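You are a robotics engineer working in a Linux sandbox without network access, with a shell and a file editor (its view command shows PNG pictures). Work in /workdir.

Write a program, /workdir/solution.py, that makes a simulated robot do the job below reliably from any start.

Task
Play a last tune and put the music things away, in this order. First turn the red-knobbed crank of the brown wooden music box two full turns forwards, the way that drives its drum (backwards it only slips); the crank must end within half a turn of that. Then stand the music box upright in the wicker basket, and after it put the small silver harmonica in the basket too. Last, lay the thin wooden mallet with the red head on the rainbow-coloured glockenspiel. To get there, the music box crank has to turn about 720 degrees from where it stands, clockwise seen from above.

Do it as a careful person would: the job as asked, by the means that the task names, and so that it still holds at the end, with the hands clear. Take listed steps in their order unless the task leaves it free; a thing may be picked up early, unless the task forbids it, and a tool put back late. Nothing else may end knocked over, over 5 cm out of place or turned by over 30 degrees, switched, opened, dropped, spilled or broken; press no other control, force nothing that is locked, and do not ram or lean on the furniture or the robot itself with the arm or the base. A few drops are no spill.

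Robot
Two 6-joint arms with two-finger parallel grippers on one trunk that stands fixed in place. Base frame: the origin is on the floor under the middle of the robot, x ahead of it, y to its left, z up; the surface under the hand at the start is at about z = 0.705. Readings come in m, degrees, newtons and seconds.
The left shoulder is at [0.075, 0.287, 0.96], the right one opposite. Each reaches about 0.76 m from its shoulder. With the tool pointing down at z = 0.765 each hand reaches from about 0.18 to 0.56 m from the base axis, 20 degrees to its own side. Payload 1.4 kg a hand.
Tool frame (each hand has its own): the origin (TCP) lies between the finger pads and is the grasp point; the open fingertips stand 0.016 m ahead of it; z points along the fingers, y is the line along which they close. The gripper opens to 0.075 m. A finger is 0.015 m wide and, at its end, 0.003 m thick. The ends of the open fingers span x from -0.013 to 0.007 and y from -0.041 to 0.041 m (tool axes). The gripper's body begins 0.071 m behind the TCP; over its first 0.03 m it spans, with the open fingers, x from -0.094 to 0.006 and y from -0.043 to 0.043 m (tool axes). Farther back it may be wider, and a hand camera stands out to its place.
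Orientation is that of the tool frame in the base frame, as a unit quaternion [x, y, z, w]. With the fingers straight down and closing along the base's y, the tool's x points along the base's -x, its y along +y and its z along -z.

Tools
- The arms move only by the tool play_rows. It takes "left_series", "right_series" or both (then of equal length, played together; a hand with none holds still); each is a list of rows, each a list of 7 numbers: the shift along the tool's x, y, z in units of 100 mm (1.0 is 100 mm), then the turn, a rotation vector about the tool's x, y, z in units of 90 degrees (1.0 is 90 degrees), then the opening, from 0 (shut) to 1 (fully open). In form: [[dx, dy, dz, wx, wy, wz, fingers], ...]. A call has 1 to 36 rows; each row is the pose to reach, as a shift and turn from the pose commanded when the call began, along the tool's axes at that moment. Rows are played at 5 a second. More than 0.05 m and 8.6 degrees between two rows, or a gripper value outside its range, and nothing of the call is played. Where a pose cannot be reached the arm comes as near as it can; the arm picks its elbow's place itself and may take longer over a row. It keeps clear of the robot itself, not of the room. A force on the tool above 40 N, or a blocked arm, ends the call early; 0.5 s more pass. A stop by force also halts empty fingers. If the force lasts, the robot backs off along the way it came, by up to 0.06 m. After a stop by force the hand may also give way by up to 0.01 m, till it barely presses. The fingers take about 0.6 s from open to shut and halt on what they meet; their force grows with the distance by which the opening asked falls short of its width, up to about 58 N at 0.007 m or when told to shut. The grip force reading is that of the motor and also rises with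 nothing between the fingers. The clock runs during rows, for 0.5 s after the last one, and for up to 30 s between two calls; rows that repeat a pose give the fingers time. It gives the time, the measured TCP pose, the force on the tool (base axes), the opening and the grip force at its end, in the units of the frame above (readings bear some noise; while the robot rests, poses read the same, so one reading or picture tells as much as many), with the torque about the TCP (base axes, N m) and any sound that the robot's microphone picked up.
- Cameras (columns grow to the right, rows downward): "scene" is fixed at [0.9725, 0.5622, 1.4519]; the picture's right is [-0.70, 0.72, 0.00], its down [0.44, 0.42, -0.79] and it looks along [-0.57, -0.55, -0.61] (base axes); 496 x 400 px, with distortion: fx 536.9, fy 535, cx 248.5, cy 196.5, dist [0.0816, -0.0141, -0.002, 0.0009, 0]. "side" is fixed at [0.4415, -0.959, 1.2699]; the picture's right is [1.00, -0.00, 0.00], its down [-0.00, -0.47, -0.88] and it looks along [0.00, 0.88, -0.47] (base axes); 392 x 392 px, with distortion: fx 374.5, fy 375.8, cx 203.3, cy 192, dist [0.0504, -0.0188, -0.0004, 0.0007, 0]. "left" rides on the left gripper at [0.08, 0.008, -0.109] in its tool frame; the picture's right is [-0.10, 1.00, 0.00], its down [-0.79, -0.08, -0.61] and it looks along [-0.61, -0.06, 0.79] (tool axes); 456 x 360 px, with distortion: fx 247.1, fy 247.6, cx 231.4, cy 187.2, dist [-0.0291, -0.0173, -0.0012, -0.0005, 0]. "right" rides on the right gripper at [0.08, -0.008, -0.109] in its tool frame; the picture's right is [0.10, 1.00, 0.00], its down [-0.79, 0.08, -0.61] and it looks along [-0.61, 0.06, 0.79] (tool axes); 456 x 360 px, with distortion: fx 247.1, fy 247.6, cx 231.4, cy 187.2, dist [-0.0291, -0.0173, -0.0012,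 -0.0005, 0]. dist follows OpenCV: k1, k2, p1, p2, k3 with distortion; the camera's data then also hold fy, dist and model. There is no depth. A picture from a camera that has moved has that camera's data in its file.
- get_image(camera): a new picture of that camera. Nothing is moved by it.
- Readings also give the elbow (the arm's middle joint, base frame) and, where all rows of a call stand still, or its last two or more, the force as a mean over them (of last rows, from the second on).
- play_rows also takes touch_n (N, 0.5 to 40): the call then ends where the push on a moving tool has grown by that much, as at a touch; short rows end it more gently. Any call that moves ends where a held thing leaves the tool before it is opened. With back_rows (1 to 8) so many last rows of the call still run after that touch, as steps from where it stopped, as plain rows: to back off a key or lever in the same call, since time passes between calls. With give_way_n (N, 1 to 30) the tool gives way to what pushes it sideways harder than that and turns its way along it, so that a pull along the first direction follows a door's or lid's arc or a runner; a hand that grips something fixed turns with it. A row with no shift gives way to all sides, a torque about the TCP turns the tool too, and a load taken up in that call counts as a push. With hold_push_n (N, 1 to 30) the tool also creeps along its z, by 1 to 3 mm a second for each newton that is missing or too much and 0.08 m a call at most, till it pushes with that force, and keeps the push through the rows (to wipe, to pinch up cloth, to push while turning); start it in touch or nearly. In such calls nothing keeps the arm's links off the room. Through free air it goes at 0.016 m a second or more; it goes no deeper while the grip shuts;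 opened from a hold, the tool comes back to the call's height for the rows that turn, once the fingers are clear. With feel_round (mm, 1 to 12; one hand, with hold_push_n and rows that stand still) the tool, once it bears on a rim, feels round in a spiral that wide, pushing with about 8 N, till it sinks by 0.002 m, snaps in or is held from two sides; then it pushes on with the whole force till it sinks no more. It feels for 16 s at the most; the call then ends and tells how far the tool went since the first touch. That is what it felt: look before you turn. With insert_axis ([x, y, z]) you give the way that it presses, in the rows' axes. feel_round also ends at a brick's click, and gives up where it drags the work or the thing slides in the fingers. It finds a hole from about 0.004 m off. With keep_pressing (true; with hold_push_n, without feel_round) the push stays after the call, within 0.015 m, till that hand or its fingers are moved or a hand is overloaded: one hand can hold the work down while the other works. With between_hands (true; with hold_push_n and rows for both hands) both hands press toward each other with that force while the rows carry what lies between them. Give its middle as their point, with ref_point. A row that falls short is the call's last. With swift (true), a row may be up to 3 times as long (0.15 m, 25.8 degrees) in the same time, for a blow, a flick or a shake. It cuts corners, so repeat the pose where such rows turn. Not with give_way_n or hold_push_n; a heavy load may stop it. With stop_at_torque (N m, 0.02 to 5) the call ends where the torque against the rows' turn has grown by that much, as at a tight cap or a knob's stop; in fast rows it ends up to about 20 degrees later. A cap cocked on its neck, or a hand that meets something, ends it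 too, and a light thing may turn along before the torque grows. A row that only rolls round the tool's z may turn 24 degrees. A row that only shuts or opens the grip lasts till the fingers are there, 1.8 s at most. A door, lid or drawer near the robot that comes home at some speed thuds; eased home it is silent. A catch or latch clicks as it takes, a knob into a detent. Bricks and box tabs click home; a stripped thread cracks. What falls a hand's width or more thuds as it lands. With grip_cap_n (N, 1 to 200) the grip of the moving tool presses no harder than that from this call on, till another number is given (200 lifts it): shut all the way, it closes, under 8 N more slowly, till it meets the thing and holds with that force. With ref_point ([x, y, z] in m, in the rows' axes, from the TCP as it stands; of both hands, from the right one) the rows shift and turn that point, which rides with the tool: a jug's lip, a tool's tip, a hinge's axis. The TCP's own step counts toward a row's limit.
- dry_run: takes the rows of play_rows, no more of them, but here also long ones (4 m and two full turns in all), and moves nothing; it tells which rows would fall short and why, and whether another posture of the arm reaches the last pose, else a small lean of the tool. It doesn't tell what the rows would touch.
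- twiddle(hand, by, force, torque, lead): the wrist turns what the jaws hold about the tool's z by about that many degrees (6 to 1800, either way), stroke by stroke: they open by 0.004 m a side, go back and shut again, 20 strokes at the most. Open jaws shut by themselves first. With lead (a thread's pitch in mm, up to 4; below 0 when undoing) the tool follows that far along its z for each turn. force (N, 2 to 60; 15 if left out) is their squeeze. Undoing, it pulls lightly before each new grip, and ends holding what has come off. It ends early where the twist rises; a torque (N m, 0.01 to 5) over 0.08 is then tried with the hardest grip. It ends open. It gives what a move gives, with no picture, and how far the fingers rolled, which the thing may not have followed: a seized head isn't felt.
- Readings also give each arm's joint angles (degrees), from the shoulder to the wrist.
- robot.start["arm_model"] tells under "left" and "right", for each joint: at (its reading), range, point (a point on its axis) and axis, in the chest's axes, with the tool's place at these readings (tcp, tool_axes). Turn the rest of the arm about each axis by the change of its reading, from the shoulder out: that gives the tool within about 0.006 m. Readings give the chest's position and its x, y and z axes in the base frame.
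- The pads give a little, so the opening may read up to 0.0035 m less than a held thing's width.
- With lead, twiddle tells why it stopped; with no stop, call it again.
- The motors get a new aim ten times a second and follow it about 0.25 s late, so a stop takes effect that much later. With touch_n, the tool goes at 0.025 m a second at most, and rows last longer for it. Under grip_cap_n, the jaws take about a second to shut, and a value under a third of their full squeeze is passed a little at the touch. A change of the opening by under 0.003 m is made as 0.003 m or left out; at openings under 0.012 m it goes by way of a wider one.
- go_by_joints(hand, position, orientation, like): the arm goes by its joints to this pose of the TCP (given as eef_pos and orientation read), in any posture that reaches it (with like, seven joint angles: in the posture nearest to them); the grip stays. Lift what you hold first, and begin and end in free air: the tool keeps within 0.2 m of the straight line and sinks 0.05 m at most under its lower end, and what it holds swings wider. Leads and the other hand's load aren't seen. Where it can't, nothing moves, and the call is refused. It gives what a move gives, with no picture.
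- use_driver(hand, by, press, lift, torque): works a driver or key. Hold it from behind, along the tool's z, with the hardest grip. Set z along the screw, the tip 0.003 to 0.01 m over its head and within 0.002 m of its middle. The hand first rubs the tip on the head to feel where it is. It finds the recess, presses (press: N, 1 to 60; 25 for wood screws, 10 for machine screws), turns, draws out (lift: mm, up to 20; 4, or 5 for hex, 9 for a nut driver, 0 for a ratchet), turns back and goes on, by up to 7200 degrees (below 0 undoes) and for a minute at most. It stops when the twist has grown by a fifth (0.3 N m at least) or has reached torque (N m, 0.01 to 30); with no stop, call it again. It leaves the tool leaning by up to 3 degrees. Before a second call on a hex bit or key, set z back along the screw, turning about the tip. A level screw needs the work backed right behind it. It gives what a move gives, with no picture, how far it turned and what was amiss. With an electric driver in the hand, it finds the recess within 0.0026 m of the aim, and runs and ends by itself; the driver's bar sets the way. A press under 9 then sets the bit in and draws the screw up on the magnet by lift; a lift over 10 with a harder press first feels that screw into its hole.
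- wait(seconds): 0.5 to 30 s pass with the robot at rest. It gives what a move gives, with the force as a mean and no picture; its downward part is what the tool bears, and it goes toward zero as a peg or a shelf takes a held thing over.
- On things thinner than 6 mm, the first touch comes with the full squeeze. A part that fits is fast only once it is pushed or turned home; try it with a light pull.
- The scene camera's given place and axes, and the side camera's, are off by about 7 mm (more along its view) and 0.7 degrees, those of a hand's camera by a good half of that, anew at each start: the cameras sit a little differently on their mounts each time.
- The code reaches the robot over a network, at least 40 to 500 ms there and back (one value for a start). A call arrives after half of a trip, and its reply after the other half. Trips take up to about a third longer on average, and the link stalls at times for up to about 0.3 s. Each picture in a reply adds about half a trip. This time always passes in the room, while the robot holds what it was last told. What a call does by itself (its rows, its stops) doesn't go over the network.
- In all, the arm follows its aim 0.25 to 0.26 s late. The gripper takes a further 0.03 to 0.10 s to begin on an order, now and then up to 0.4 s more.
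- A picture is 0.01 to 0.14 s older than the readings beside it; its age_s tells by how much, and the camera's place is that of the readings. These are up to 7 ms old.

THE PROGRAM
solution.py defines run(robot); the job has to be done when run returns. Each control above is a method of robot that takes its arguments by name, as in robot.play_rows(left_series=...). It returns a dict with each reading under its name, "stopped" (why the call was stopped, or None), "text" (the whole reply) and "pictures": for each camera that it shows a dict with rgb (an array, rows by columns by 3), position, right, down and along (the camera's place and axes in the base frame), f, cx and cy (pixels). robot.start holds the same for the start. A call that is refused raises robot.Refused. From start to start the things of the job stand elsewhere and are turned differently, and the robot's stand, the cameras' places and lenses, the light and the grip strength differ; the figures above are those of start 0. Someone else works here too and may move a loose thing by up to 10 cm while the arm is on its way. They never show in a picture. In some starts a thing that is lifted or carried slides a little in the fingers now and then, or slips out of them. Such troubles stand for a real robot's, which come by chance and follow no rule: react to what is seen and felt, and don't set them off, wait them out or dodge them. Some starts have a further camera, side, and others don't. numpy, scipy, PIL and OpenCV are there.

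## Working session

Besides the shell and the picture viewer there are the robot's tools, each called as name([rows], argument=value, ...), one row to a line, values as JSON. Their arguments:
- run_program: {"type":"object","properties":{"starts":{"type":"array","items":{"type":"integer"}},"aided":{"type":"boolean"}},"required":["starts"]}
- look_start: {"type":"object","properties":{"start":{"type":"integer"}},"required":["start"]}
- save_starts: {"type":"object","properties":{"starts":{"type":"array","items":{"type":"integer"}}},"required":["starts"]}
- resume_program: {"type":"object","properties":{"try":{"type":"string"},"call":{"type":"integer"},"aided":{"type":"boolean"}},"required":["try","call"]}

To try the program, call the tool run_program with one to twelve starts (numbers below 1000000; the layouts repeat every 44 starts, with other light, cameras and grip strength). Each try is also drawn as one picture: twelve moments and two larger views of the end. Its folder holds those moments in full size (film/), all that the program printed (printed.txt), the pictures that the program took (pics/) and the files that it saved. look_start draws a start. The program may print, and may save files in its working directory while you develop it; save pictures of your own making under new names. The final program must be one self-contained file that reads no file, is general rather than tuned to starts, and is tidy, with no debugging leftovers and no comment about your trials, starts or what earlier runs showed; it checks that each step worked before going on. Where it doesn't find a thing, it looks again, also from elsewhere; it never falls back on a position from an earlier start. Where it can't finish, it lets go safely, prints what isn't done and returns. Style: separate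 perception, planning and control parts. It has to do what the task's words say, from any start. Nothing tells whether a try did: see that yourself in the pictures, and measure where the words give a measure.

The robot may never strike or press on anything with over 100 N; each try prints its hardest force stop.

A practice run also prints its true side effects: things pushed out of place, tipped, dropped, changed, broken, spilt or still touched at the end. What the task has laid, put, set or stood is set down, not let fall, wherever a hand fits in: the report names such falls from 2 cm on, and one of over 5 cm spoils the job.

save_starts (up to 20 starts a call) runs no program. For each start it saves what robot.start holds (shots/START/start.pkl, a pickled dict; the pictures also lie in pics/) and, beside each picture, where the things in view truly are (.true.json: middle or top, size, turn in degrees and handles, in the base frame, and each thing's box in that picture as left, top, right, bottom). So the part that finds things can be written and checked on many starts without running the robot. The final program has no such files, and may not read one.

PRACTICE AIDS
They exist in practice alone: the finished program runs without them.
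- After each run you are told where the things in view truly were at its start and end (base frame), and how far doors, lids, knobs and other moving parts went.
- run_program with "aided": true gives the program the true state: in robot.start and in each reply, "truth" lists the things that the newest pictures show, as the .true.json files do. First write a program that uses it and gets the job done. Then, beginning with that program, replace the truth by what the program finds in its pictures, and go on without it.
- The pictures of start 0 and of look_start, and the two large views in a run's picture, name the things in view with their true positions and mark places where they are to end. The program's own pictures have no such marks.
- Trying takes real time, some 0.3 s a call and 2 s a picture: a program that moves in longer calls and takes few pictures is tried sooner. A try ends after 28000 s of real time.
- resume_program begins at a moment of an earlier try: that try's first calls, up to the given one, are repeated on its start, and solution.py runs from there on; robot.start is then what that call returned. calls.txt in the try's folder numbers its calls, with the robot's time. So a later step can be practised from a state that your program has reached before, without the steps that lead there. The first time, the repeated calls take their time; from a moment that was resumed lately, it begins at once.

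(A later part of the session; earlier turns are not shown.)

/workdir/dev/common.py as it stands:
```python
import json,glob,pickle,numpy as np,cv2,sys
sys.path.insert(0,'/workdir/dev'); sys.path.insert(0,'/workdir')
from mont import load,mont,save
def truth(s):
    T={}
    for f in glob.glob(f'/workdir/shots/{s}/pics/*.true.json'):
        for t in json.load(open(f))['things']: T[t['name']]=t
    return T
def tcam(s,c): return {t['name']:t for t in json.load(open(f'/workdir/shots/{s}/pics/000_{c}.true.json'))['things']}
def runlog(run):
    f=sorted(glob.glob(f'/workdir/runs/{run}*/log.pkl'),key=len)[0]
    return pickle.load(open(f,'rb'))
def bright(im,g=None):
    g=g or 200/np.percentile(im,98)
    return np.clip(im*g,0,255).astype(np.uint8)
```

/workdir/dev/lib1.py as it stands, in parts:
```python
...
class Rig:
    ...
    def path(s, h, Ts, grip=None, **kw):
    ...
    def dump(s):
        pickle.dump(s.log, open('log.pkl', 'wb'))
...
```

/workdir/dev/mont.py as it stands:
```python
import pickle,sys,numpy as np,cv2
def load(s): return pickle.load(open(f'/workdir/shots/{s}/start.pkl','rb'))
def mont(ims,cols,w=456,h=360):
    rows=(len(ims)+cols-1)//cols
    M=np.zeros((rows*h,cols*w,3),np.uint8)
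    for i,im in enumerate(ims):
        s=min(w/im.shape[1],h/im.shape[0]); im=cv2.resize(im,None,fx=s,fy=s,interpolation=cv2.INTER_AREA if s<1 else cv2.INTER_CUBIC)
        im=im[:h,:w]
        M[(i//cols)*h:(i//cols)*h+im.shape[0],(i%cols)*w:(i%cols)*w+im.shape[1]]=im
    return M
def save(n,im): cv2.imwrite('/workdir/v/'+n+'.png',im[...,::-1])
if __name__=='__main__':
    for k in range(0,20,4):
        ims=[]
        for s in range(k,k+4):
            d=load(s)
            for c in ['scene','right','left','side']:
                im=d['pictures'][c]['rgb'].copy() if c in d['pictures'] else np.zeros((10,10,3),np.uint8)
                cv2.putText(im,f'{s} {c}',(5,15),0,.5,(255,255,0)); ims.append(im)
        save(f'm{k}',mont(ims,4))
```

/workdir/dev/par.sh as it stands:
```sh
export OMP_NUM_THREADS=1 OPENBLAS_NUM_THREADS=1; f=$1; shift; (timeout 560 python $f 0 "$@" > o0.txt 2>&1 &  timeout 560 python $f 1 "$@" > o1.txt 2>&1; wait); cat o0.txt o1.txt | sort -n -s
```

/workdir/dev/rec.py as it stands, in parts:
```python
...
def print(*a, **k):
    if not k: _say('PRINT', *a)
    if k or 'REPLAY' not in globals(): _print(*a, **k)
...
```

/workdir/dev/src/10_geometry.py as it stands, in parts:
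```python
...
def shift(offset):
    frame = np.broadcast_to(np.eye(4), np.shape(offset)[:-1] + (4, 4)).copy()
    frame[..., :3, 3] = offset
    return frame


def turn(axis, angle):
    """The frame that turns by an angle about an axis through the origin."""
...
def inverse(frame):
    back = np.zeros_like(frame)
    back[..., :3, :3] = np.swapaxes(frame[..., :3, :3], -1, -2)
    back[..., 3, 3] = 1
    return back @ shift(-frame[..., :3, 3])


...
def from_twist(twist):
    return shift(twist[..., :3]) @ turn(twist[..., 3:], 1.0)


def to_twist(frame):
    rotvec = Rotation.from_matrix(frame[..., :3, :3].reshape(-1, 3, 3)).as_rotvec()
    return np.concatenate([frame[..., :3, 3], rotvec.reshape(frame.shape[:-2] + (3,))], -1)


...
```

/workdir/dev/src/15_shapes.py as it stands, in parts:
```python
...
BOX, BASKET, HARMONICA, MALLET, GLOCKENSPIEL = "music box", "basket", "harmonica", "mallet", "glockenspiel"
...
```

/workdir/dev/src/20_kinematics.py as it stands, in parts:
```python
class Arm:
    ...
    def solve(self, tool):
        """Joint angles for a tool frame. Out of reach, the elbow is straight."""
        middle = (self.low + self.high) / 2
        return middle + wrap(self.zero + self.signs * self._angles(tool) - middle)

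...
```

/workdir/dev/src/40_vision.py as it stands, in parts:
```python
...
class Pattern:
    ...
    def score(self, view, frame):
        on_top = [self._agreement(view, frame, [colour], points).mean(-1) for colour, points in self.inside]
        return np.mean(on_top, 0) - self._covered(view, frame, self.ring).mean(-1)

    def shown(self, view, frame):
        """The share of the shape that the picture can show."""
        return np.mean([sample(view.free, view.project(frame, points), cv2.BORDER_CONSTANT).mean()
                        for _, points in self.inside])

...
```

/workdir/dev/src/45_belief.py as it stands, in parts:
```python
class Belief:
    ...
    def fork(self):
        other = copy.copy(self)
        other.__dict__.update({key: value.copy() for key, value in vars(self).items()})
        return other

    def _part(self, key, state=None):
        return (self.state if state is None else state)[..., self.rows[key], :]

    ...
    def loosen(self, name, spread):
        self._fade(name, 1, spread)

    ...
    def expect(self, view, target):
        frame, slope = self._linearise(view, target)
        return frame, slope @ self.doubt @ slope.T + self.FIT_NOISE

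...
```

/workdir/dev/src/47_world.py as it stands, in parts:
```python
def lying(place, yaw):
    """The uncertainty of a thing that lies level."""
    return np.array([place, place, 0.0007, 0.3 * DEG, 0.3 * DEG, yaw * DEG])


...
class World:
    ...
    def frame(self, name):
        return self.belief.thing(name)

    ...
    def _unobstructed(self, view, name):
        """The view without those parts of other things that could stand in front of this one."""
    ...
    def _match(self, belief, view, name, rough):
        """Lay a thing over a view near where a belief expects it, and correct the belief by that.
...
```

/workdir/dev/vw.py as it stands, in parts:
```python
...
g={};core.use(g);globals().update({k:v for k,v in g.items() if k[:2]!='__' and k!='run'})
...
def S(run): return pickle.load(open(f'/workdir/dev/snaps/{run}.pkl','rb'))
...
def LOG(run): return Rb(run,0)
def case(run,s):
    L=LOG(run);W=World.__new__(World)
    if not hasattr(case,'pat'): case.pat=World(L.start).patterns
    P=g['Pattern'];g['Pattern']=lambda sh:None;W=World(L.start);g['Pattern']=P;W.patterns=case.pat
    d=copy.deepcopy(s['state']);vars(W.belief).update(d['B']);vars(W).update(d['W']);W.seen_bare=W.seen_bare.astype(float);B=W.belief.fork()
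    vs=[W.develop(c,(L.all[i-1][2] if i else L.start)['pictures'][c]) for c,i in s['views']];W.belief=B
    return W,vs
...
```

run_program(starts=[8,14,16,18,19,21,22,23,25,26], aided=true)

```text
start 8: the program ran to its end; ended at 400 s after 196 calls; force stops 0; side effects: none; picture: runs/014_start8/film.png
truly, at the start (base frame, m): music box crank middle [0.534, -0.102, 0.812], turned to -0.0 degrees (shut 0.0, open 360.0); music box middle [0.569, -0.15, 0.744], turned 115.0 degrees; basket top [0.686, 0.213, 0.713], turned -75.0 degrees; harmonica middle [0.366, 0.143, 0.715], turned -80.0 degrees; wicker basket middle [0.686, 0.213, 0.77], turned -75.0 degrees; glockenspiel mallet middle [0.421, -0.248, 0.713], turned -82.0 degrees; toy glockenspiel middle [0.562, -0.426, 0.718], turned -66.0 degrees; music box drum middle [0.562, -0.161, 0.769], turned to 0.0 degrees (shut 0.0, open 360.0)
truly, at the end (base frame, m): music box crank middle [0.61, 0.257, 0.82], turned to 705.3 degrees (shut 0.0, open 360.0); music box middle [0.661, 0.289, 0.752], turned -165.0 degrees; basket top [0.688, 0.214, 0.713], turned -74.0 degrees; harmonica middle [0.699, 0.175, 0.723], turned -103.0 degrees; wicker basket middle [0.688, 0.214, 0.77], turned -74.0 degrees; glockenspiel mallet middle [0.572, -0.443, 0.738], turned 115.0 degrees; toy glockenspiel middle [0.562, -0.426, 0.718], turned -66.0 degrees
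truly, parts that move: music box crank turns from 0 (shut) to 360 (open) degrees: -0 at the start, -0 to 711.4 on the way, 705.3 at the end; music box drum turns from 0 (shut) to 360 (open) degrees: 0 at the start, 0 to 39.6 on the way, 39.6 at the end; middle birch drawer slides from 0 (shut) to 304 (open) mm: 0 at the start, 0 to 0 on the way, 0 at the end; left birch drawer slides from 0 (shut) to 304 (open) mm: 0 at the start, 0 to 0 on the way, 0 at the end; right birch drawer slides from 0 (shut) to 304 (open) mm: 0 at the start, 0 to 0 on the way, 0 at the end; shape sorter lid turns from 0 (shut) to 115 (open) degrees: -0 at the start, -0 to -0 on the way, -0 at the end

start 14: the program ran to its end; ended at 358 s after 186 calls; force stops 0; side effects: none; picture: runs/014_start14/film.png
truly, at the start (base frame, m): music box crank middle [0.491, -0.016, 0.812], turned to -0.0 degrees (shut 0.0, open 360.0); music box middle [0.47, -0.072, 0.744], turned 59.0 degrees; basket top [0.69, 0.263, 0.713], turned 10.0 degrees; harmonica middle [0.382, 0.177, 0.715], turned -17.0 degrees; wicker basket middle [0.69, 0.263, 0.77], turned 10.0 degrees; glockenspiel mallet middle [0.354, -0.379, 0.713], turned 92.0 degrees; toy glockenspiel middle [0.556, -0.29, 0.718], turned -90.0 degrees; music box drum middle [0.457, -0.072, 0.769], turned to 0.0 degrees (shut 0.0, open 360.0)
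truly, at the end (base frame, m): music box crank middle [0.767, 0.315, 0.82], turned to 713.9 degrees (shut 0.0, open 360.0); music box middle [0.713, 0.29, 0.752], turned 10.0 degrees; basket top [0.69, 0.263, 0.713], turned 10.0 degrees; harmonica middle [0.596, 0.27, 0.723], turned 100.0 degrees; wicker basket middle [0.69, 0.263, 0.77], turned 10.0 degrees; glockenspiel mallet middle [0.554, -0.272, 0.738], turned -90.0 degrees; toy glockenspiel middle [0.556, -0.29, 0.718], turned -90.0 degrees
truly, parts that move: music box crank turns from 0 (shut) to 360 (open) degrees: -0 at the start, -0 to 748.5 on the way, 713.9 at the end; music box drum turns from 0 (shut) to 360 (open) degrees: 0 at the start, 0 to 42 on the way, 42 at the end; left birch drawer slides from 0 (shut) to 304 (open) mm: 0 at the start, 0 to 0 on the way, 0 at the end; middle birch drawer slides from 0 (shut) to 304 (open) mm: 0 at the start, 0 to 0 on the way, 0 at the end; right birch drawer slides from 0 (shut) to 304 (open) mm: 0 at the start, 0 to 0 on the way, 0 at the end; shape sorter lid turns from 0 (shut) to 115 (open) degrees: -0 at the start, -0 to -0 on the way, -0 at the end
Trying again: the left arm was stopped in row 6 (left hand): the held thing left the tool; the commanded pose is now the measured one.
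Trying again: the music box left the fingers.

start 16: the program ran to its end; ended at 286 s after 155 calls; force stops 0; side effects: none; picture: runs/014_start16/film.png
truly, at the start (base frame, m): music box crank middle [0.407, -0.2, 0.812], turned to -0.0 degrees (shut 0.0, open 360.0); music box middle [0.447, -0.156, 0.744], turned -143.0 degrees; basket top [0.617, 0.203, 0.713], turned 135.0 degrees; harmonica middle [0.309, 0.175, 0.715], turned 146.0 degrees; wicker basket middle [0.617, 0.203, 0.77], turned 135.0 degrees; glockenspiel mallet middle [0.323, -0.448, 0.713], turned -82.0 degrees; toy glockenspiel middle [0.499, -0.38, 0.718], turned -99.0 degrees; music box drum middle [0.459, -0.161, 0.769], turned to 0.0 degrees (shut 0.0, open 360.0); blue stacking ring middle [0.635, -0.224, 0.714], turned -90.0 degrees; middle birch drawer middle [0.431, -0.328, 0.591], slid to 0.0 (shut 0.0, open 0.304)
truly, at the end (base frame, m): music box crank middle [0.52, 0.301, 0.82], turned to 716.6 degrees (shut 0.0, open 360.0); music box middle [0.57, 0.268, 0.752], turned 135.0 degrees; basket top [0.617, 0.203, 0.713], turned 135.0 degrees; harmonica middle [0.648, 0.149, 0.723], turned 149.0 degrees; wicker basket middle [0.617, 0.203, 0.77], turned 135.0 degrees; glockenspiel mallet middle [0.502, -0.364, 0.738], turned -100.0 degrees; toy glockenspiel middle [0.499, -0.38, 0.718], turned -99.0 degrees
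truly, parts that move: music box crank turns from 0 (shut) to 360 (open) degrees: -0 at the start, -0 to 721.3 on the way, 716.6 at the end; music box drum turns from 0 (shut) to 360 (open) degrees: 0 at the start, 0 to 40.1 on the way, 40.1 at the end; middle birch drawer slides from 0 (shut) to 304 (open) mm: 0 at the start, 0 to 0 on the way, 0 at the end; left birch drawer slides from 0 (shut) to 304 (open) mm: 0 at the start, 0 to 0 on the way, 0 at the end; shape sorter lid turns from 0 (shut) to 115 (open) degrees: -0 at the start, -0 to -0 on the way, -0 at the end; right birch drawer slides from 0 (shut) to 304 (open) mm: 0 at the start, 0 to 0 on the way, 0 at the end

start 18: the program ran to its end; ended at 239 s after 129 calls; force stops 0; side effects: none; picture: runs/014_start18/film.png
truly, at the start (base frame, m): music box crank middle [0.5, 0.099, 0.812], turned to -0.0 degrees (shut 0.0, open 360.0); music box middle [0.453, 0.136, 0.744], turned -49.0 degrees; basket top [0.5, 0.439, 0.713], turned 0.0 degrees; harmonica middle [0.23, 0.424, 0.715], turned 78.0 degrees; wicker basket middle [0.5, 0.439, 0.77], turned 0.0 degrees; glockenspiel mallet middle [0.299, -0.075, 0.713], turned 41.0 degrees; toy glockenspiel middle [0.46, -0.101, 0.718], turned -90.0 degrees; green hexagon block middle [0.608, -0.16, 0.724], turned -39.0 degrees; yellow triangle block middle [0.635, -0.104, 0.724], turned -56.0 degrees; blue cylinder block middle [0.608, -0.054, 0.724], turned -73.0 degrees; music box drum middle [0.457, 0.149, 0.769], turned to 0.0 degrees (shut 0.0, open 360.0); red cube block middle [0.63, -0.001, 0.721], turned -90.0 degrees; shape sorter lid middle [0.763, -0.076, 0.794], turned to -0.0 degrees (shut 0.0, open 115.0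); blue stacking ring middle [0.585, 0.069, 0.714], turned -90.0 degrees
truly, at the end (base frame, m): music box crank middle [0.412, 0.501, 0.82], turned to 722.8 degrees (shut 0.0, open 360.0); music box middle [0.422, 0.442, 0.752], turned 91.0 degrees; basket top [0.5, 0.439, 0.713], turned 0.0 degrees; harmonica middle [0.55, 0.424, 0.723], turned -2.0 degrees; wicker basket middle [0.5, 0.439, 0.77], turned 0.0 degrees; glockenspiel mallet middle [0.46, -0.121, 0.738], turned 90.0 degrees; toy glockenspiel middle [0.46, -0.101, 0.718], turned -90.0 degrees; music box drum middle [0.411, 0.435, 0.777], turned to 40.2 degrees (shut 0.0, open 360.0)
truly, parts that move: music box crank turns from 0 (shut) to 360 (open) degrees: -0 at the start, -5.3 to 722.9 on the way, 722.8 at the end; music box drum turns from 0 (shut) to 360 (open) degrees: 0 at the start, 0 to 40.2 on the way, 40.2 at the end; shape sorter lid turns from 0 (shut) to 115 (open) degrees: -0 at the start, -0 to -0 on the way, -0 at the end; left birch drawer slides from 0 (shut) to 304 (open) mm: 0 at the start, 0 to 0 on the way, 0 at the end; top grey drawer slides from 0 (shut) to 296 (open) mm: 0 at the start, 0 to 0 on the way, 0 at the end; middle grey drawer slides from 0 (shut) to 296 (open) mm: 0 at the start, 0 to 0 on the way, 0 at the end
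Trying again: the music box is not where it was.

start 19: the program ran to its end; ended at 227 s after 128 calls; force stops 0; side effects: none; picture: runs/014_start19/film.png
truly, at the start (base frame, m): music box crank middle [0.536, -0.098, 0.812], turned to -0.0 degrees (shut 0.0, open 360.0); music box middle [0.477, -0.09, 0.744], turned -18.0 degrees; basket top [0.564, 0.2, 0.713], turned 73.0 degrees; harmonica middle [0.298, 0.131, 0.715], turned -169.0 degrees; wicker basket middle [0.564, 0.2, 0.77], turned 73.0 degrees; glockenspiel mallet middle [0.385, -0.423, 0.713], turned 91.0 degrees; toy glockenspiel middle [0.5, -0.451, 0.718], turned -75.0 degrees; music box drum middle [0.474, -0.077, 0.769], turned to 0.0 degrees (shut 0.0, open 360.0); blue stacking ring middle [0.635, -0.252, 0.714], turned -90.0 degrees
truly, at the end (base frame, m): music box crank middle [0.602, 0.311, 0.82], turned to 724.9 degrees (shut 0.0, open 360.0); music box middle [0.593, 0.253, 0.752], turned 73.0 degrees; basket top [0.564, 0.2, 0.713], turned 73.0 degrees; harmonica middle [0.509, 0.143, 0.723], turned -106.0 degrees; wicker basket middle [0.564, 0.2, 0.77], turned 73.0 degrees; glockenspiel mallet middle [0.509, -0.467, 0.738], turned 106.0 degrees; toy glockenspiel middle [0.5, -0.451, 0.718], turned -75.0 degrees
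truly, parts that move: music box crank turns from 0 (shut) to 360 (open) degrees: -0 at the start, -0 to 724.9 on the way, 724.9 at the end; music box drum turns from 0 (shut) to 360 (open) degrees: 0 at the start, 0 to 40.3 on the way, 40.3 at the end; left birch drawer slides from 0 (shut) to 304 (open) mm: 0 at the start, 0 to 0 on the way, 0 at the end; shape sorter lid turns from 0 (shut) to 115 (open) degrees: -0 at the start, -0 to -0 on the way, -0 at the end

start 21: the program ran to its end; ended at 341 s after 200 calls; force stops 0; side effects: none; picture: runs/014_start21/film.png
truly, at the start (base frame, m): music box crank middle [0.584, -0.036, 0.812], turned to -0.0 degrees (shut 0.0, open 360.0); music box middle [0.569, -0.093, 0.744], turned 65.0 degrees; basket top [0.698, 0.271, 0.713], turned 92.0 degrees; harmonica middle [0.368, 0.228, 0.715], turned 65.0 degrees; wicker basket middle [0.698, 0.271, 0.77], turned 92.0 degrees; glockenspiel mallet middle [0.407, -0.203, 0.713], turned 71.0 degrees; toy glockenspiel middle [0.56, -0.321, 0.718], turned -90.0 degrees; music box drum middle [0.556, -0.095, 0.769], turned to 0.0 degrees (shut 0.0, open 360.0)
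truly, at the end (base frame, m): music box crank middle [0.68, 0.153, 0.82], turned to 727.1 degrees (shut 0.0, open 360.0); music box middle [0.671, 0.211, 0.752], turned -89.0 degrees; basket top [0.702, 0.269, 0.713], turned 92.0 degrees; harmonica middle [0.753, 0.327, 0.723], turned -72.0 degrees; wicker basket middle [0.702, 0.269, 0.77], turned 92.0 degrees; glockenspiel mallet middle [0.561, -0.339, 0.738], turned 90.0 degrees; toy glockenspiel middle [0.56, -0.321, 0.718], turned -90.0 degrees
truly, parts that move: music box crank turns from 0 (shut) to 360 (open) degrees: -0 at the start, -0 to 727.1 on the way, 727.1 at the end; music box drum turns from 0 (shut) to 360 (open) degrees: 0 at the start, 0 to 40.4 on the way, 40.4 at the end; left birch drawer slides from 0 (shut) to 304 (open) mm: 0 at the start, 0 to 0 on the way, 0 at the end; top grey drawer slides from 0 (shut) to 296 (open) mm: 0 at the start, 0 to 0 on the way, 0 at the end; middle birch drawer slides from 0 (shut) to 304 (open) mm: 0 at the start, 0 to 0 on the way, 0 at the end; middle grey drawer slides from 0 (shut) to 296 (open) mm: 0 at the start, 0 to 0 on the way, 0 at the end; shape sorter lid turns from 0 (shut) to 115 (open) degrees: -0 at the start, -0 to -0 on the way, -0 at the end

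start 22: the program ran to its end; ended at 308 s after 157 calls; force stops 0; side effects: none; picture: runs/014_start22/film.png
truly, at the start (base frame, m): music box crank middle [0.422, -0.113, 0.812], turned to -0.0 degrees (shut 0.0, open 360.0); music box middle [0.481, -0.102, 0.744], turned 180.0 degrees; basket top [0.598, 0.156, 0.713], turned 86.0 degrees; harmonica middle [0.306, 0.218, 0.715], turned -107.0 degrees; wicker basket middle [0.598, 0.156, 0.77], turned 86.0 degrees; glockenspiel mallet middle [0.295, -0.272, 0.713], turned 102.0 degrees; toy glockenspiel middle [0.518, -0.392, 0.718], turned 87.0 degrees; music box drum middle [0.488, -0.113, 0.769], turned to 0.0 degrees (shut 0.0, open 360.0)
truly, at the end (base frame, m): music box crank middle [0.533, 0.224, 0.82], turned to 711.4 degrees (shut 0.0, open 360.0); music box middle [0.592, 0.236, 0.752], turned 177.0 degrees; basket top [0.598, 0.156, 0.713], turned 86.0 degrees; harmonica middle [0.611, 0.113, 0.723], turned 55.0 degrees; wicker basket middle [0.598, 0.156, 0.77], turned 86.0 degrees; glockenspiel mallet middle [0.517, -0.41, 0.738], turned 87.0 degrees; toy glockenspiel middle [0.518, -0.392, 0.718], turned 87.0 degrees
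truly, parts that move: music box crank turns from 0 (shut) to 360 (open) degrees: -0 at the start, -0 to 726.2 on the way, 711.4 at the end; music box drum turns from 0 (shut) to 360 (open) degrees: 0 at the start, 0 to 40.5 on the way, 40.5 at the end; left birch drawer slides from 0 (shut) to 304 (open) mm: 0 at the start, 0 to 0 on the way, 0 at the end; middle birch drawer slides from 0 (shut) to 304 (open) mm: 0 at the start, 0 to 0 on the way, 0 at the end; shape sorter lid turns from 0 (shut) to 115 (open) degrees: -0 at the start, -0 to -0 on the way, -0 at the end
Trying again: the music box is not where it was.
Trying again: the knob is not where it was.

start 23: the program ran to its end; ended at 265 s after 160 calls; force stops 0; side effects: none; picture: runs/014_start23/film.png
truly, at the start (base frame, m): music box crank middle [0.618, -0.012, 0.812], turned to -0.0 degrees (shut 0.0, open 360.0); music box middle [0.629, -0.07, 0.744], turned 90.0 degrees; harmonica middle [0.362, 0.131, 0.715], turned -44.0 degrees; wicker basket middle [0.625, 0.358, 0.77], turned 8.0 degrees; glockenspiel mallet middle [0.403, -0.254, 0.713], turned -19.0 degrees; toy glockenspiel middle [0.649, -0.29, 0.718], turned -90.0 degrees
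truly, at the end (base frame, m): music box crank middle [0.494, 0.342, 0.82], turned to 717.9 degrees (shut 0.0, open 360.0); music box middle [0.551, 0.361, 0.752], turned -173.0 degrees; harmonica middle [0.716, 0.336, 0.723], turned 28.0 degrees; wicker basket middle [0.625, 0.358, 0.77], turned 8.0 degrees; glockenspiel mallet middle [0.403, -0.254, 0.713], turned -19.0 degrees; toy glockenspiel middle [0.649, -0.29, 0.718], turned -90.0 degrees
truly, parts that move: music box crank turns from 0 (shut) to 360 (open) degrees: -0 at the start, -2.1 to 718.1 on the way, 717.9 at the end; music box drum turns from 0 (shut) to 360 (open) degrees: 0 at the start, 0 to 39.9 on the way, 39.9 at the end; left birch drawer slides from 0 (shut) to 304 (open) mm: 0 at the start, 0 to 0 on the way, 0 at the end; shape sorter lid turns from 0 (shut) to 115 (open) degrees: -0 at the start, -0 to -0 on the way, -0 at the end; middle birch drawer slides from 0 (shut) to 304 (open) mm: 0 at the start, 0 to 0 on the way, 0 at the end; top grey drawer slides from 0 (shut) to 296 (open) mm: 0 at the start, 0 to 0 on the way, 0 at the end; small spray bottle trigger turns from 0 (shut) to 20 (open) degrees: -0 at the start, -0 to -0 on the way, -0 at the end
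Not done: putting the harmonica in the basket (the harmonica was not found).
Not done: laying the mallet on the glockenspiel (it has to wait for putting the harmonica in the basket).

start 25: the program ran to its end; ended at 249 s after 139 calls; force stops 0; side effects: none; picture: runs/014_start25/film.png
truly, at the start (base frame, m): music box crank middle [0.337, -0.234, 0.812], turned to -0.0 degrees (shut 0.0, open 360.0); music box middle [0.372, -0.186, 0.744], turned -137.0 degrees; basket top [0.554, 0.087, 0.713], turned -3.0 degrees; harmonica middle [0.298, 0.125, 0.715], turned 39.0 degrees; wicker basket middle [0.554, 0.087, 0.77], turned -3.0 degrees; glockenspiel mallet middle [0.234, -0.346, 0.713], turned -96.0 degrees; toy glockenspiel middle [0.45, -0.491, 0.718], turned 110.0 degrees; music box drum middle [0.385, -0.189, 0.769], turned to 0.0 degrees (shut 0.0, open 360.0); blue stacking ring middle [0.585, -0.28, 0.714], turned -90.0 degrees
truly, at the end (base frame, m): music box crank middle [0.469, 0.015, 0.82], turned to 716.4 degrees (shut 0.0, open 360.0); music box middle [0.457, 0.074, 0.752], turned -90.0 degrees; basket top [0.554, 0.087, 0.713], turned -3.0 degrees; harmonica middle [0.584, 0.119, 0.723], turned 163.0 degrees; wicker basket middle [0.554, 0.087, 0.77], turned -3.0 degrees; glockenspiel mallet middle [0.458, -0.509, 0.738], turned 111.0 degrees; toy glockenspiel middle [0.45, -0.491, 0.718], turned 110.0 degrees
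truly, parts that move: music box crank turns from 0 (shut) to 360 (open) degrees: -0 at the start, -0 to 719.5 on the way, 716.4 at the end; music box drum turns from 0 (shut) to 360 (open) degrees: 0 at the start, 0 to 40.3 on the way, 40.3 at the end; middle birch drawer slides from 0 (shut) to 304 (open) mm: 0 at the start, 0 to 0 on the way, 0 at the end; left birch drawer slides from 0 (shut) to 304 (open) mm: 0 at the start, 0 to 0 on the way, 0 at the end; shape sorter lid turns from 0 (shut) to 115 (open) degrees: -0 at the start, -0 to -0 on the way, -0 at the end
Trying again: the harmonica is not where it was.

start 26: the program ran to its end; ended at 342 s after 157 calls; force stops 0; side effects: none; picture: runs/014_start26/film.png
truly, at the start (base frame, m): music box crank middle [0.503, 0.032, 0.812], turned to -0.0 degrees (shut 0.0, open 360.0); music box middle [0.489, 0.09, 0.744], turned -88.0 degrees; basket top [0.639, 0.363, 0.713], turned -90.0 degrees; harmonica middle [0.387, 0.305, 0.715], turned 15.0 degrees; wicker basket middle [0.639, 0.363, 0.77], turned -90.0 degrees; glockenspiel mallet middle [0.441, -0.122, 0.713], turned -81.0 degrees; toy glockenspiel middle [0.545, -0.151, 0.718], turned 91.0 degrees; music box drum middle [0.5, 0.097, 0.769], turned to 0.0 degrees (shut 0.0, open 360.0)
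truly, at the end (base frame, m): music box crank middle [0.558, 0.263, 0.82], turned to 718.4 degrees (shut 0.0, open 360.0); music box middle [0.617, 0.274, 0.752], turned 179.0 degrees; basket top [0.639, 0.363, 0.713], turned -90.0 degrees; harmonica middle [0.625, 0.425, 0.723], turned -92.0 degrees; wicker basket middle [0.639, 0.363, 0.77], turned -90.0 degrees; glockenspiel mallet middle [0.548, -0.169, 0.738], turned 91.0 degrees; toy glockenspiel middle [0.548, -0.151, 0.718], turned 91.0 degrees
truly, parts that move: music box crank turns from 0 (shut) to 360 (open) degrees: -0 at the start, -0 to 722.3 on the way, 718.4 at the end; music box drum turns from 0 (shut) to 360 (open) degrees: 0 at the start, 0 to 40.1 on the way, 40.1 at the end; left birch drawer slides from 0 (shut) to 304 (open) mm: 0 at the start, 0 to 0 on the way, 0 at the end; shape sorter lid turns from 0 (shut) to 115 (open) degrees: -0 at the start, -0 to -0 on the way, -0 at the end; top grey drawer slides from 0 (shut) to 296 (open) mm: 0 at the start, 0 to 0 on the way, 0 at the end; middle grey drawer slides from 0 (shut) to 296 (open) mm: 0 at the start, 0 to 0 on the way, 0 at the end; middle birch drawer slides from 0 (shut) to 304 (open) mm: 0 at the start, 0 to 0 on the way, 0 at the end
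```

```bash
cd /workdir; awk '$1>=104' runs/014_start23/trace.txt | grep -E "harmo|fingers|PRINT" | cut -c1-150 | head -24; cd dev; (python replay.py 014_start23 > /dev/null &  python replay.py 013_start40 013_start8; wait)
```

```text
105 locate harmo ok (0.371 0.133 0.707 -44) le 0.80/1.0 true (0.362 0.131 -44) 
107 locate harmo ok (0.372 0.132 0.706 -44) le 0.81/1.0 true (0.362 0.131 -44) 
109 fingers left ask 0.0000 got 0.0273 
111 locate harmo ok (0.371 0.133 0.871 -42) le 0.63/0.7 true (0.362 0.133 -43) 
115 locate harmo ok (0.712 0.328 0.871 23) sc 0.68/0.3 si 0.51/0.1 le 0.46/0.7 true (0.700 0.328 22) 
118 fingers left ask 0.0433 got 0.0431 
122 locate harmo UNSEEN (0.722 0.331 0.713 23) sc 0.00/0.0 si 0.00/0.0 le 0.00/0.0 true (0.716 0.336 28) 
126 locate harmo UNSEEN (0.722 0.335 0.713 28) le 0.46/1.0 sc 0.00/0.0 si 0.00/0.0 +18 true (0.716 0.336 28) 
130 locate harmo UNSEEN (0.722 0.335 0.713 28) le 0.00/0.0 sc 0.00/0.0 si 0.00/0.0 +18 true (0.716 0.336 28) 
134 locate harmo UNSEEN (0.722 0.335 0.713 28) le 0.45/0.8 sc 0.00/0.0 si 0.00/0.0 +18 true (0.716 0.336 28) 
138 locate harmo UNSEEN (0.722 0.335 0.713 28) le 0.00/0.0 sc 0.00/0.0 si 0.00/0.0 +18 true (0.716 0.336 28) 
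142 locate harmo UNSEEN (0.722 0.335 0.713 28) le 0.00/0.0 sc 0.00/0.0 si 0.00/0.0 +18 true (0.716 0.336 28) 
147 locate harmo UNSEEN (0.722 0.335 0.713 28) ri 0.00/0.0 sc 0.00/0.0 si 0.00/0.0 +18 true (0.716 0.336 28) 
151 locate harmo UNSEEN (0.722 0.335 0.713 28) ri 0.00/0.0 sc 0.00/0.0 si 0.00/0.0 +18 true (0.716 0.336 28) 
155 locate harmo UNSEEN (0.722 0.335 0.713 28) ri 0.00/0.0 sc 0.00/0.0 si 0.00/0.0 +18 true (0.716 0.336 28) 
159 locate harmo UNSEEN (0.722 0.335 0.713 28) ri 0.00/0.0 sc 0.00/0.0 si 0.00/0.0 +18 true (0.716 0.336 28) 
159 PRINT Not done: putting the harmonica in the basket (the harmonica was not found).
159 PRINT Not done: laying the mallet on the glockenspiel (it has to wait for putting the harmonica in the basket).
013_start40 175 276
013_start8 91 103
```

```bash
cd /workdir/dev; python vw.py 014_start23 harm 122:scene 122:side 122:left 126:left 134:left 115:left
```

```text
122:scene False ['scene 0.00/0.0', 'side 0.00/0.0', 'left 0.00/0.0'] [0.722 0.331 0.713]
122:side False ['scene 0.00/0.0', 'side 0.00/0.0', 'left 0.00/0.0'] [0.722 0.331 0.713]
122:left False ['scene 0.00/0.0', 'side 0.00/0.0', 'left 0.00/0.0'] [0.722 0.331 0.713]
126:left False ['left 0.46/1.0', 'scene 0.00/0.0', 'side 0.00/0.0'] [0.722 0.335 0.713]
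134:left False ['left 0.45/0.8', 'scene 0.00/0.0', 'side 0.00/0.0'] [0.722 0.335 0.713]
115:left False ['scene 0.66/0.2', 'side 0.47/0.1', 'left 0.46/0.7'] [0.712 0.328 0.871]
```

View /workdir/v/a.png

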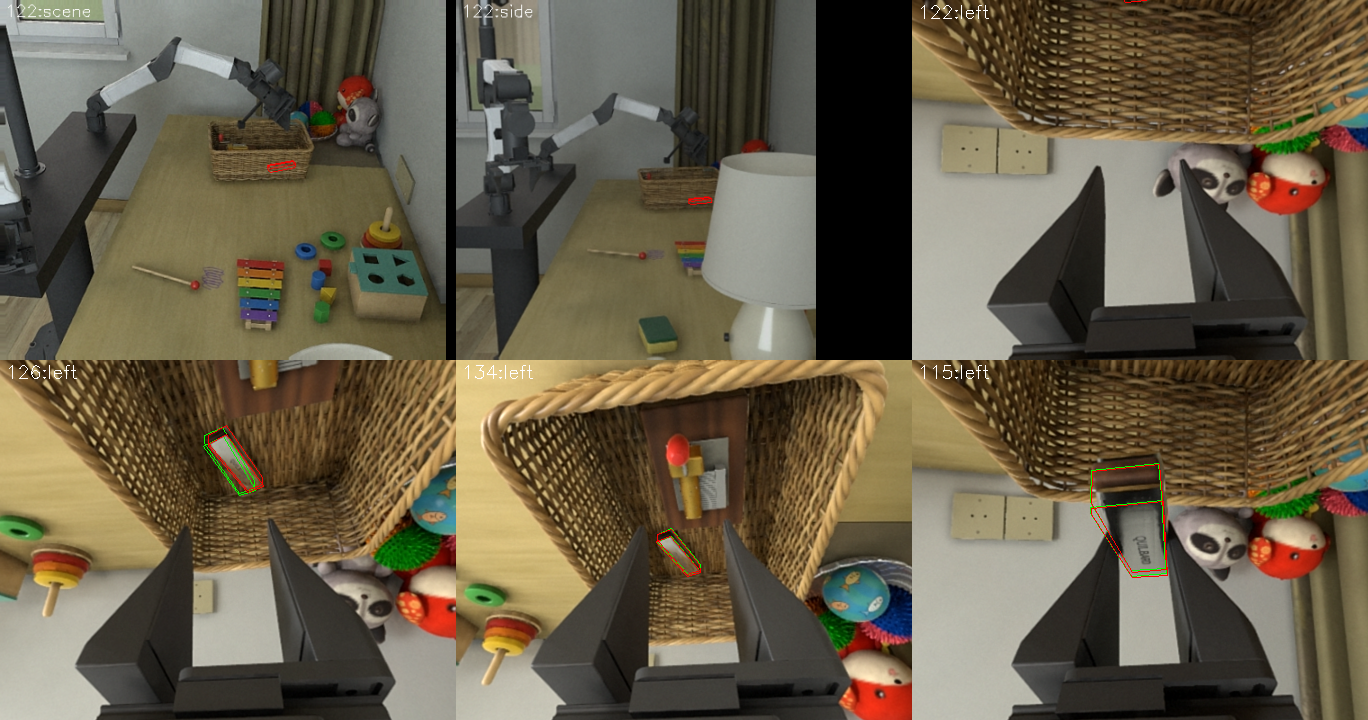

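```bash
cd /workdir/dev; export OMP_NUM_THREADS=1; (python replay.py 013_start2 013_start3 013_start4 013_start6 013_start7 013_start12 014_start8 >/dev/null &  python replay.py 014_start14 014_start16 014_start18 014_start19 014_start21 014_start22 014_start25 014_start26 > /dev/null; wait); ls snaps | wc -l; du -sh snaps
```

```text
30
326M	snaps
```

```bash
cd /workdir/dev; cat > st2.py <<'E'
# statistics of matches: at the believed place after the logged locate (positives) and 5-10 cm beside it (negatives)
from vw import *
import glob,os
TN={BOX:'music box',BASKET:'wicker basket',HARMONICA:'harmonica',MALLET:'glockenspiel mallet',GLOCKENSPIEL:'toy glockenspiel'}
rng=np.random.default_rng(int(sys.argv[1]));out=[]
runs=sorted(os.path.basename(f)[:-4] for f in glob.glob('snaps/01[234]*.pkl'))[int(sys.argv[1])::2]
fo=g['fit_outline'];last={}
def f(*a,**k): last['f']=fo(*a,**k);return last['f']
g['fit_outline']=f
for run in runs:
    for s in S(run):
        n=s['name'];t=s['truth'].get(TN[n]);B=s['state']['B']
        if n not in B['anchors'] or not t: continue
        hand=all(c in('left','right') for c,_ in s['views'][:1])
        inb=n in(BOX,HARMONICA) and abs(B['anchors'][n][2,3]-.713)<.002
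        if rng.random()>(.5 if hand or inb else .08): continue
        W,vs=case(run,s);held=W.belief.holders[n]
        if not held and np.linalg.norm(W.frame(n)[:2,3]-t['centre'][:2])>.025: continue
        for neg in (0,1):
            if neg and held: continue
            W2=copy.copy(W);W2.belief=W.belief.fork()
            if neg:
                a=rng.uniform(0,6.3);d=rng.uniform(.04,.1);F=shift([d*np.cos(a),d*np.sin(a),0])@W.frame(n)@turn(Z,rng.normal()*.2);W2.belief.anchors[n]=F@inverse(from_twist(W.belief._part(n)))
            b=W2.belief.fork();b.loosen(n,W.HELD if held else lying(.001,.6))
            for v in vs:
                v=W2._unobstructed(v,n);last['f']=None;e,D=b.expect(v,n);m,w=W2._match(b.fork(),v,n,True);ft=last['f']
                if w>0:
                    o=to_twist(inverse(e)@ft.frame);P=W.patterns[n]
                    out.append((run,s['call'],n,v.camera,'held' if held else 'in' if inb else 'tab',neg,m,w,P.score(v,ft.frame)/P.shown(v,ft.frame),ft.quality,ft.count,o@np.linalg.solve(D,o)))
    S.cache_clear();LOG.cache_clear()
pickle.dump(out,open(f'st2_{sys.argv[1]}.pkl','wb'));print(len(out))
E
bash par.sh st2.py
```

```text
951
1085
```

```bash
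cd /workdir/dev; cat > st3.py <<'E'
import pickle,numpy as np,cv2
from common import *
D=sum((pickle.load(open(f'st2_{i}.pkl','rb')) for i in (0,1)),[])
names=['music box','harmonica','mallet','basket','glockenspiel'];ims=[]
for hand in (1,0):
  for n in names:
    im=np.full((270,270,3),255,np.uint8)
    for k in (.4,.68):
        xs=np.linspace(k*k,1,40);cv2.polylines(im,[np.c_[10+250*xs,260-250*k*k/xs].astype(np.int32)],False,(160,160,160))
    cv2.rectangle(im,(10,10),(260,260),(0,0,0))
    for r in D:
        if r[2]==n and (r[3] in('left','right'))==hand and r[7]>.15:
            c=(255,0,0) if r[5] else {'tab':(0,150,0),'in':(0,0,255),'held':(200,0,200)}[r[4]]
            cv2.circle(im,(int(10+250*max(r[8],0)),int(260-250*r[9])),2,c,-1 if r[11]<20 else 1)
    cv2.putText(im,n[:5]+(' hand' if hand else ' fixed'),(130,252),0,.5,(0,0,0));ims.append(im)
import os;os.system('rm -f ../v/a.png');save('a',np.vstack([np.hstack(ims[:5]),np.hstack(ims[5:])]))
E
python st3.py
```

```text
(no output)
```

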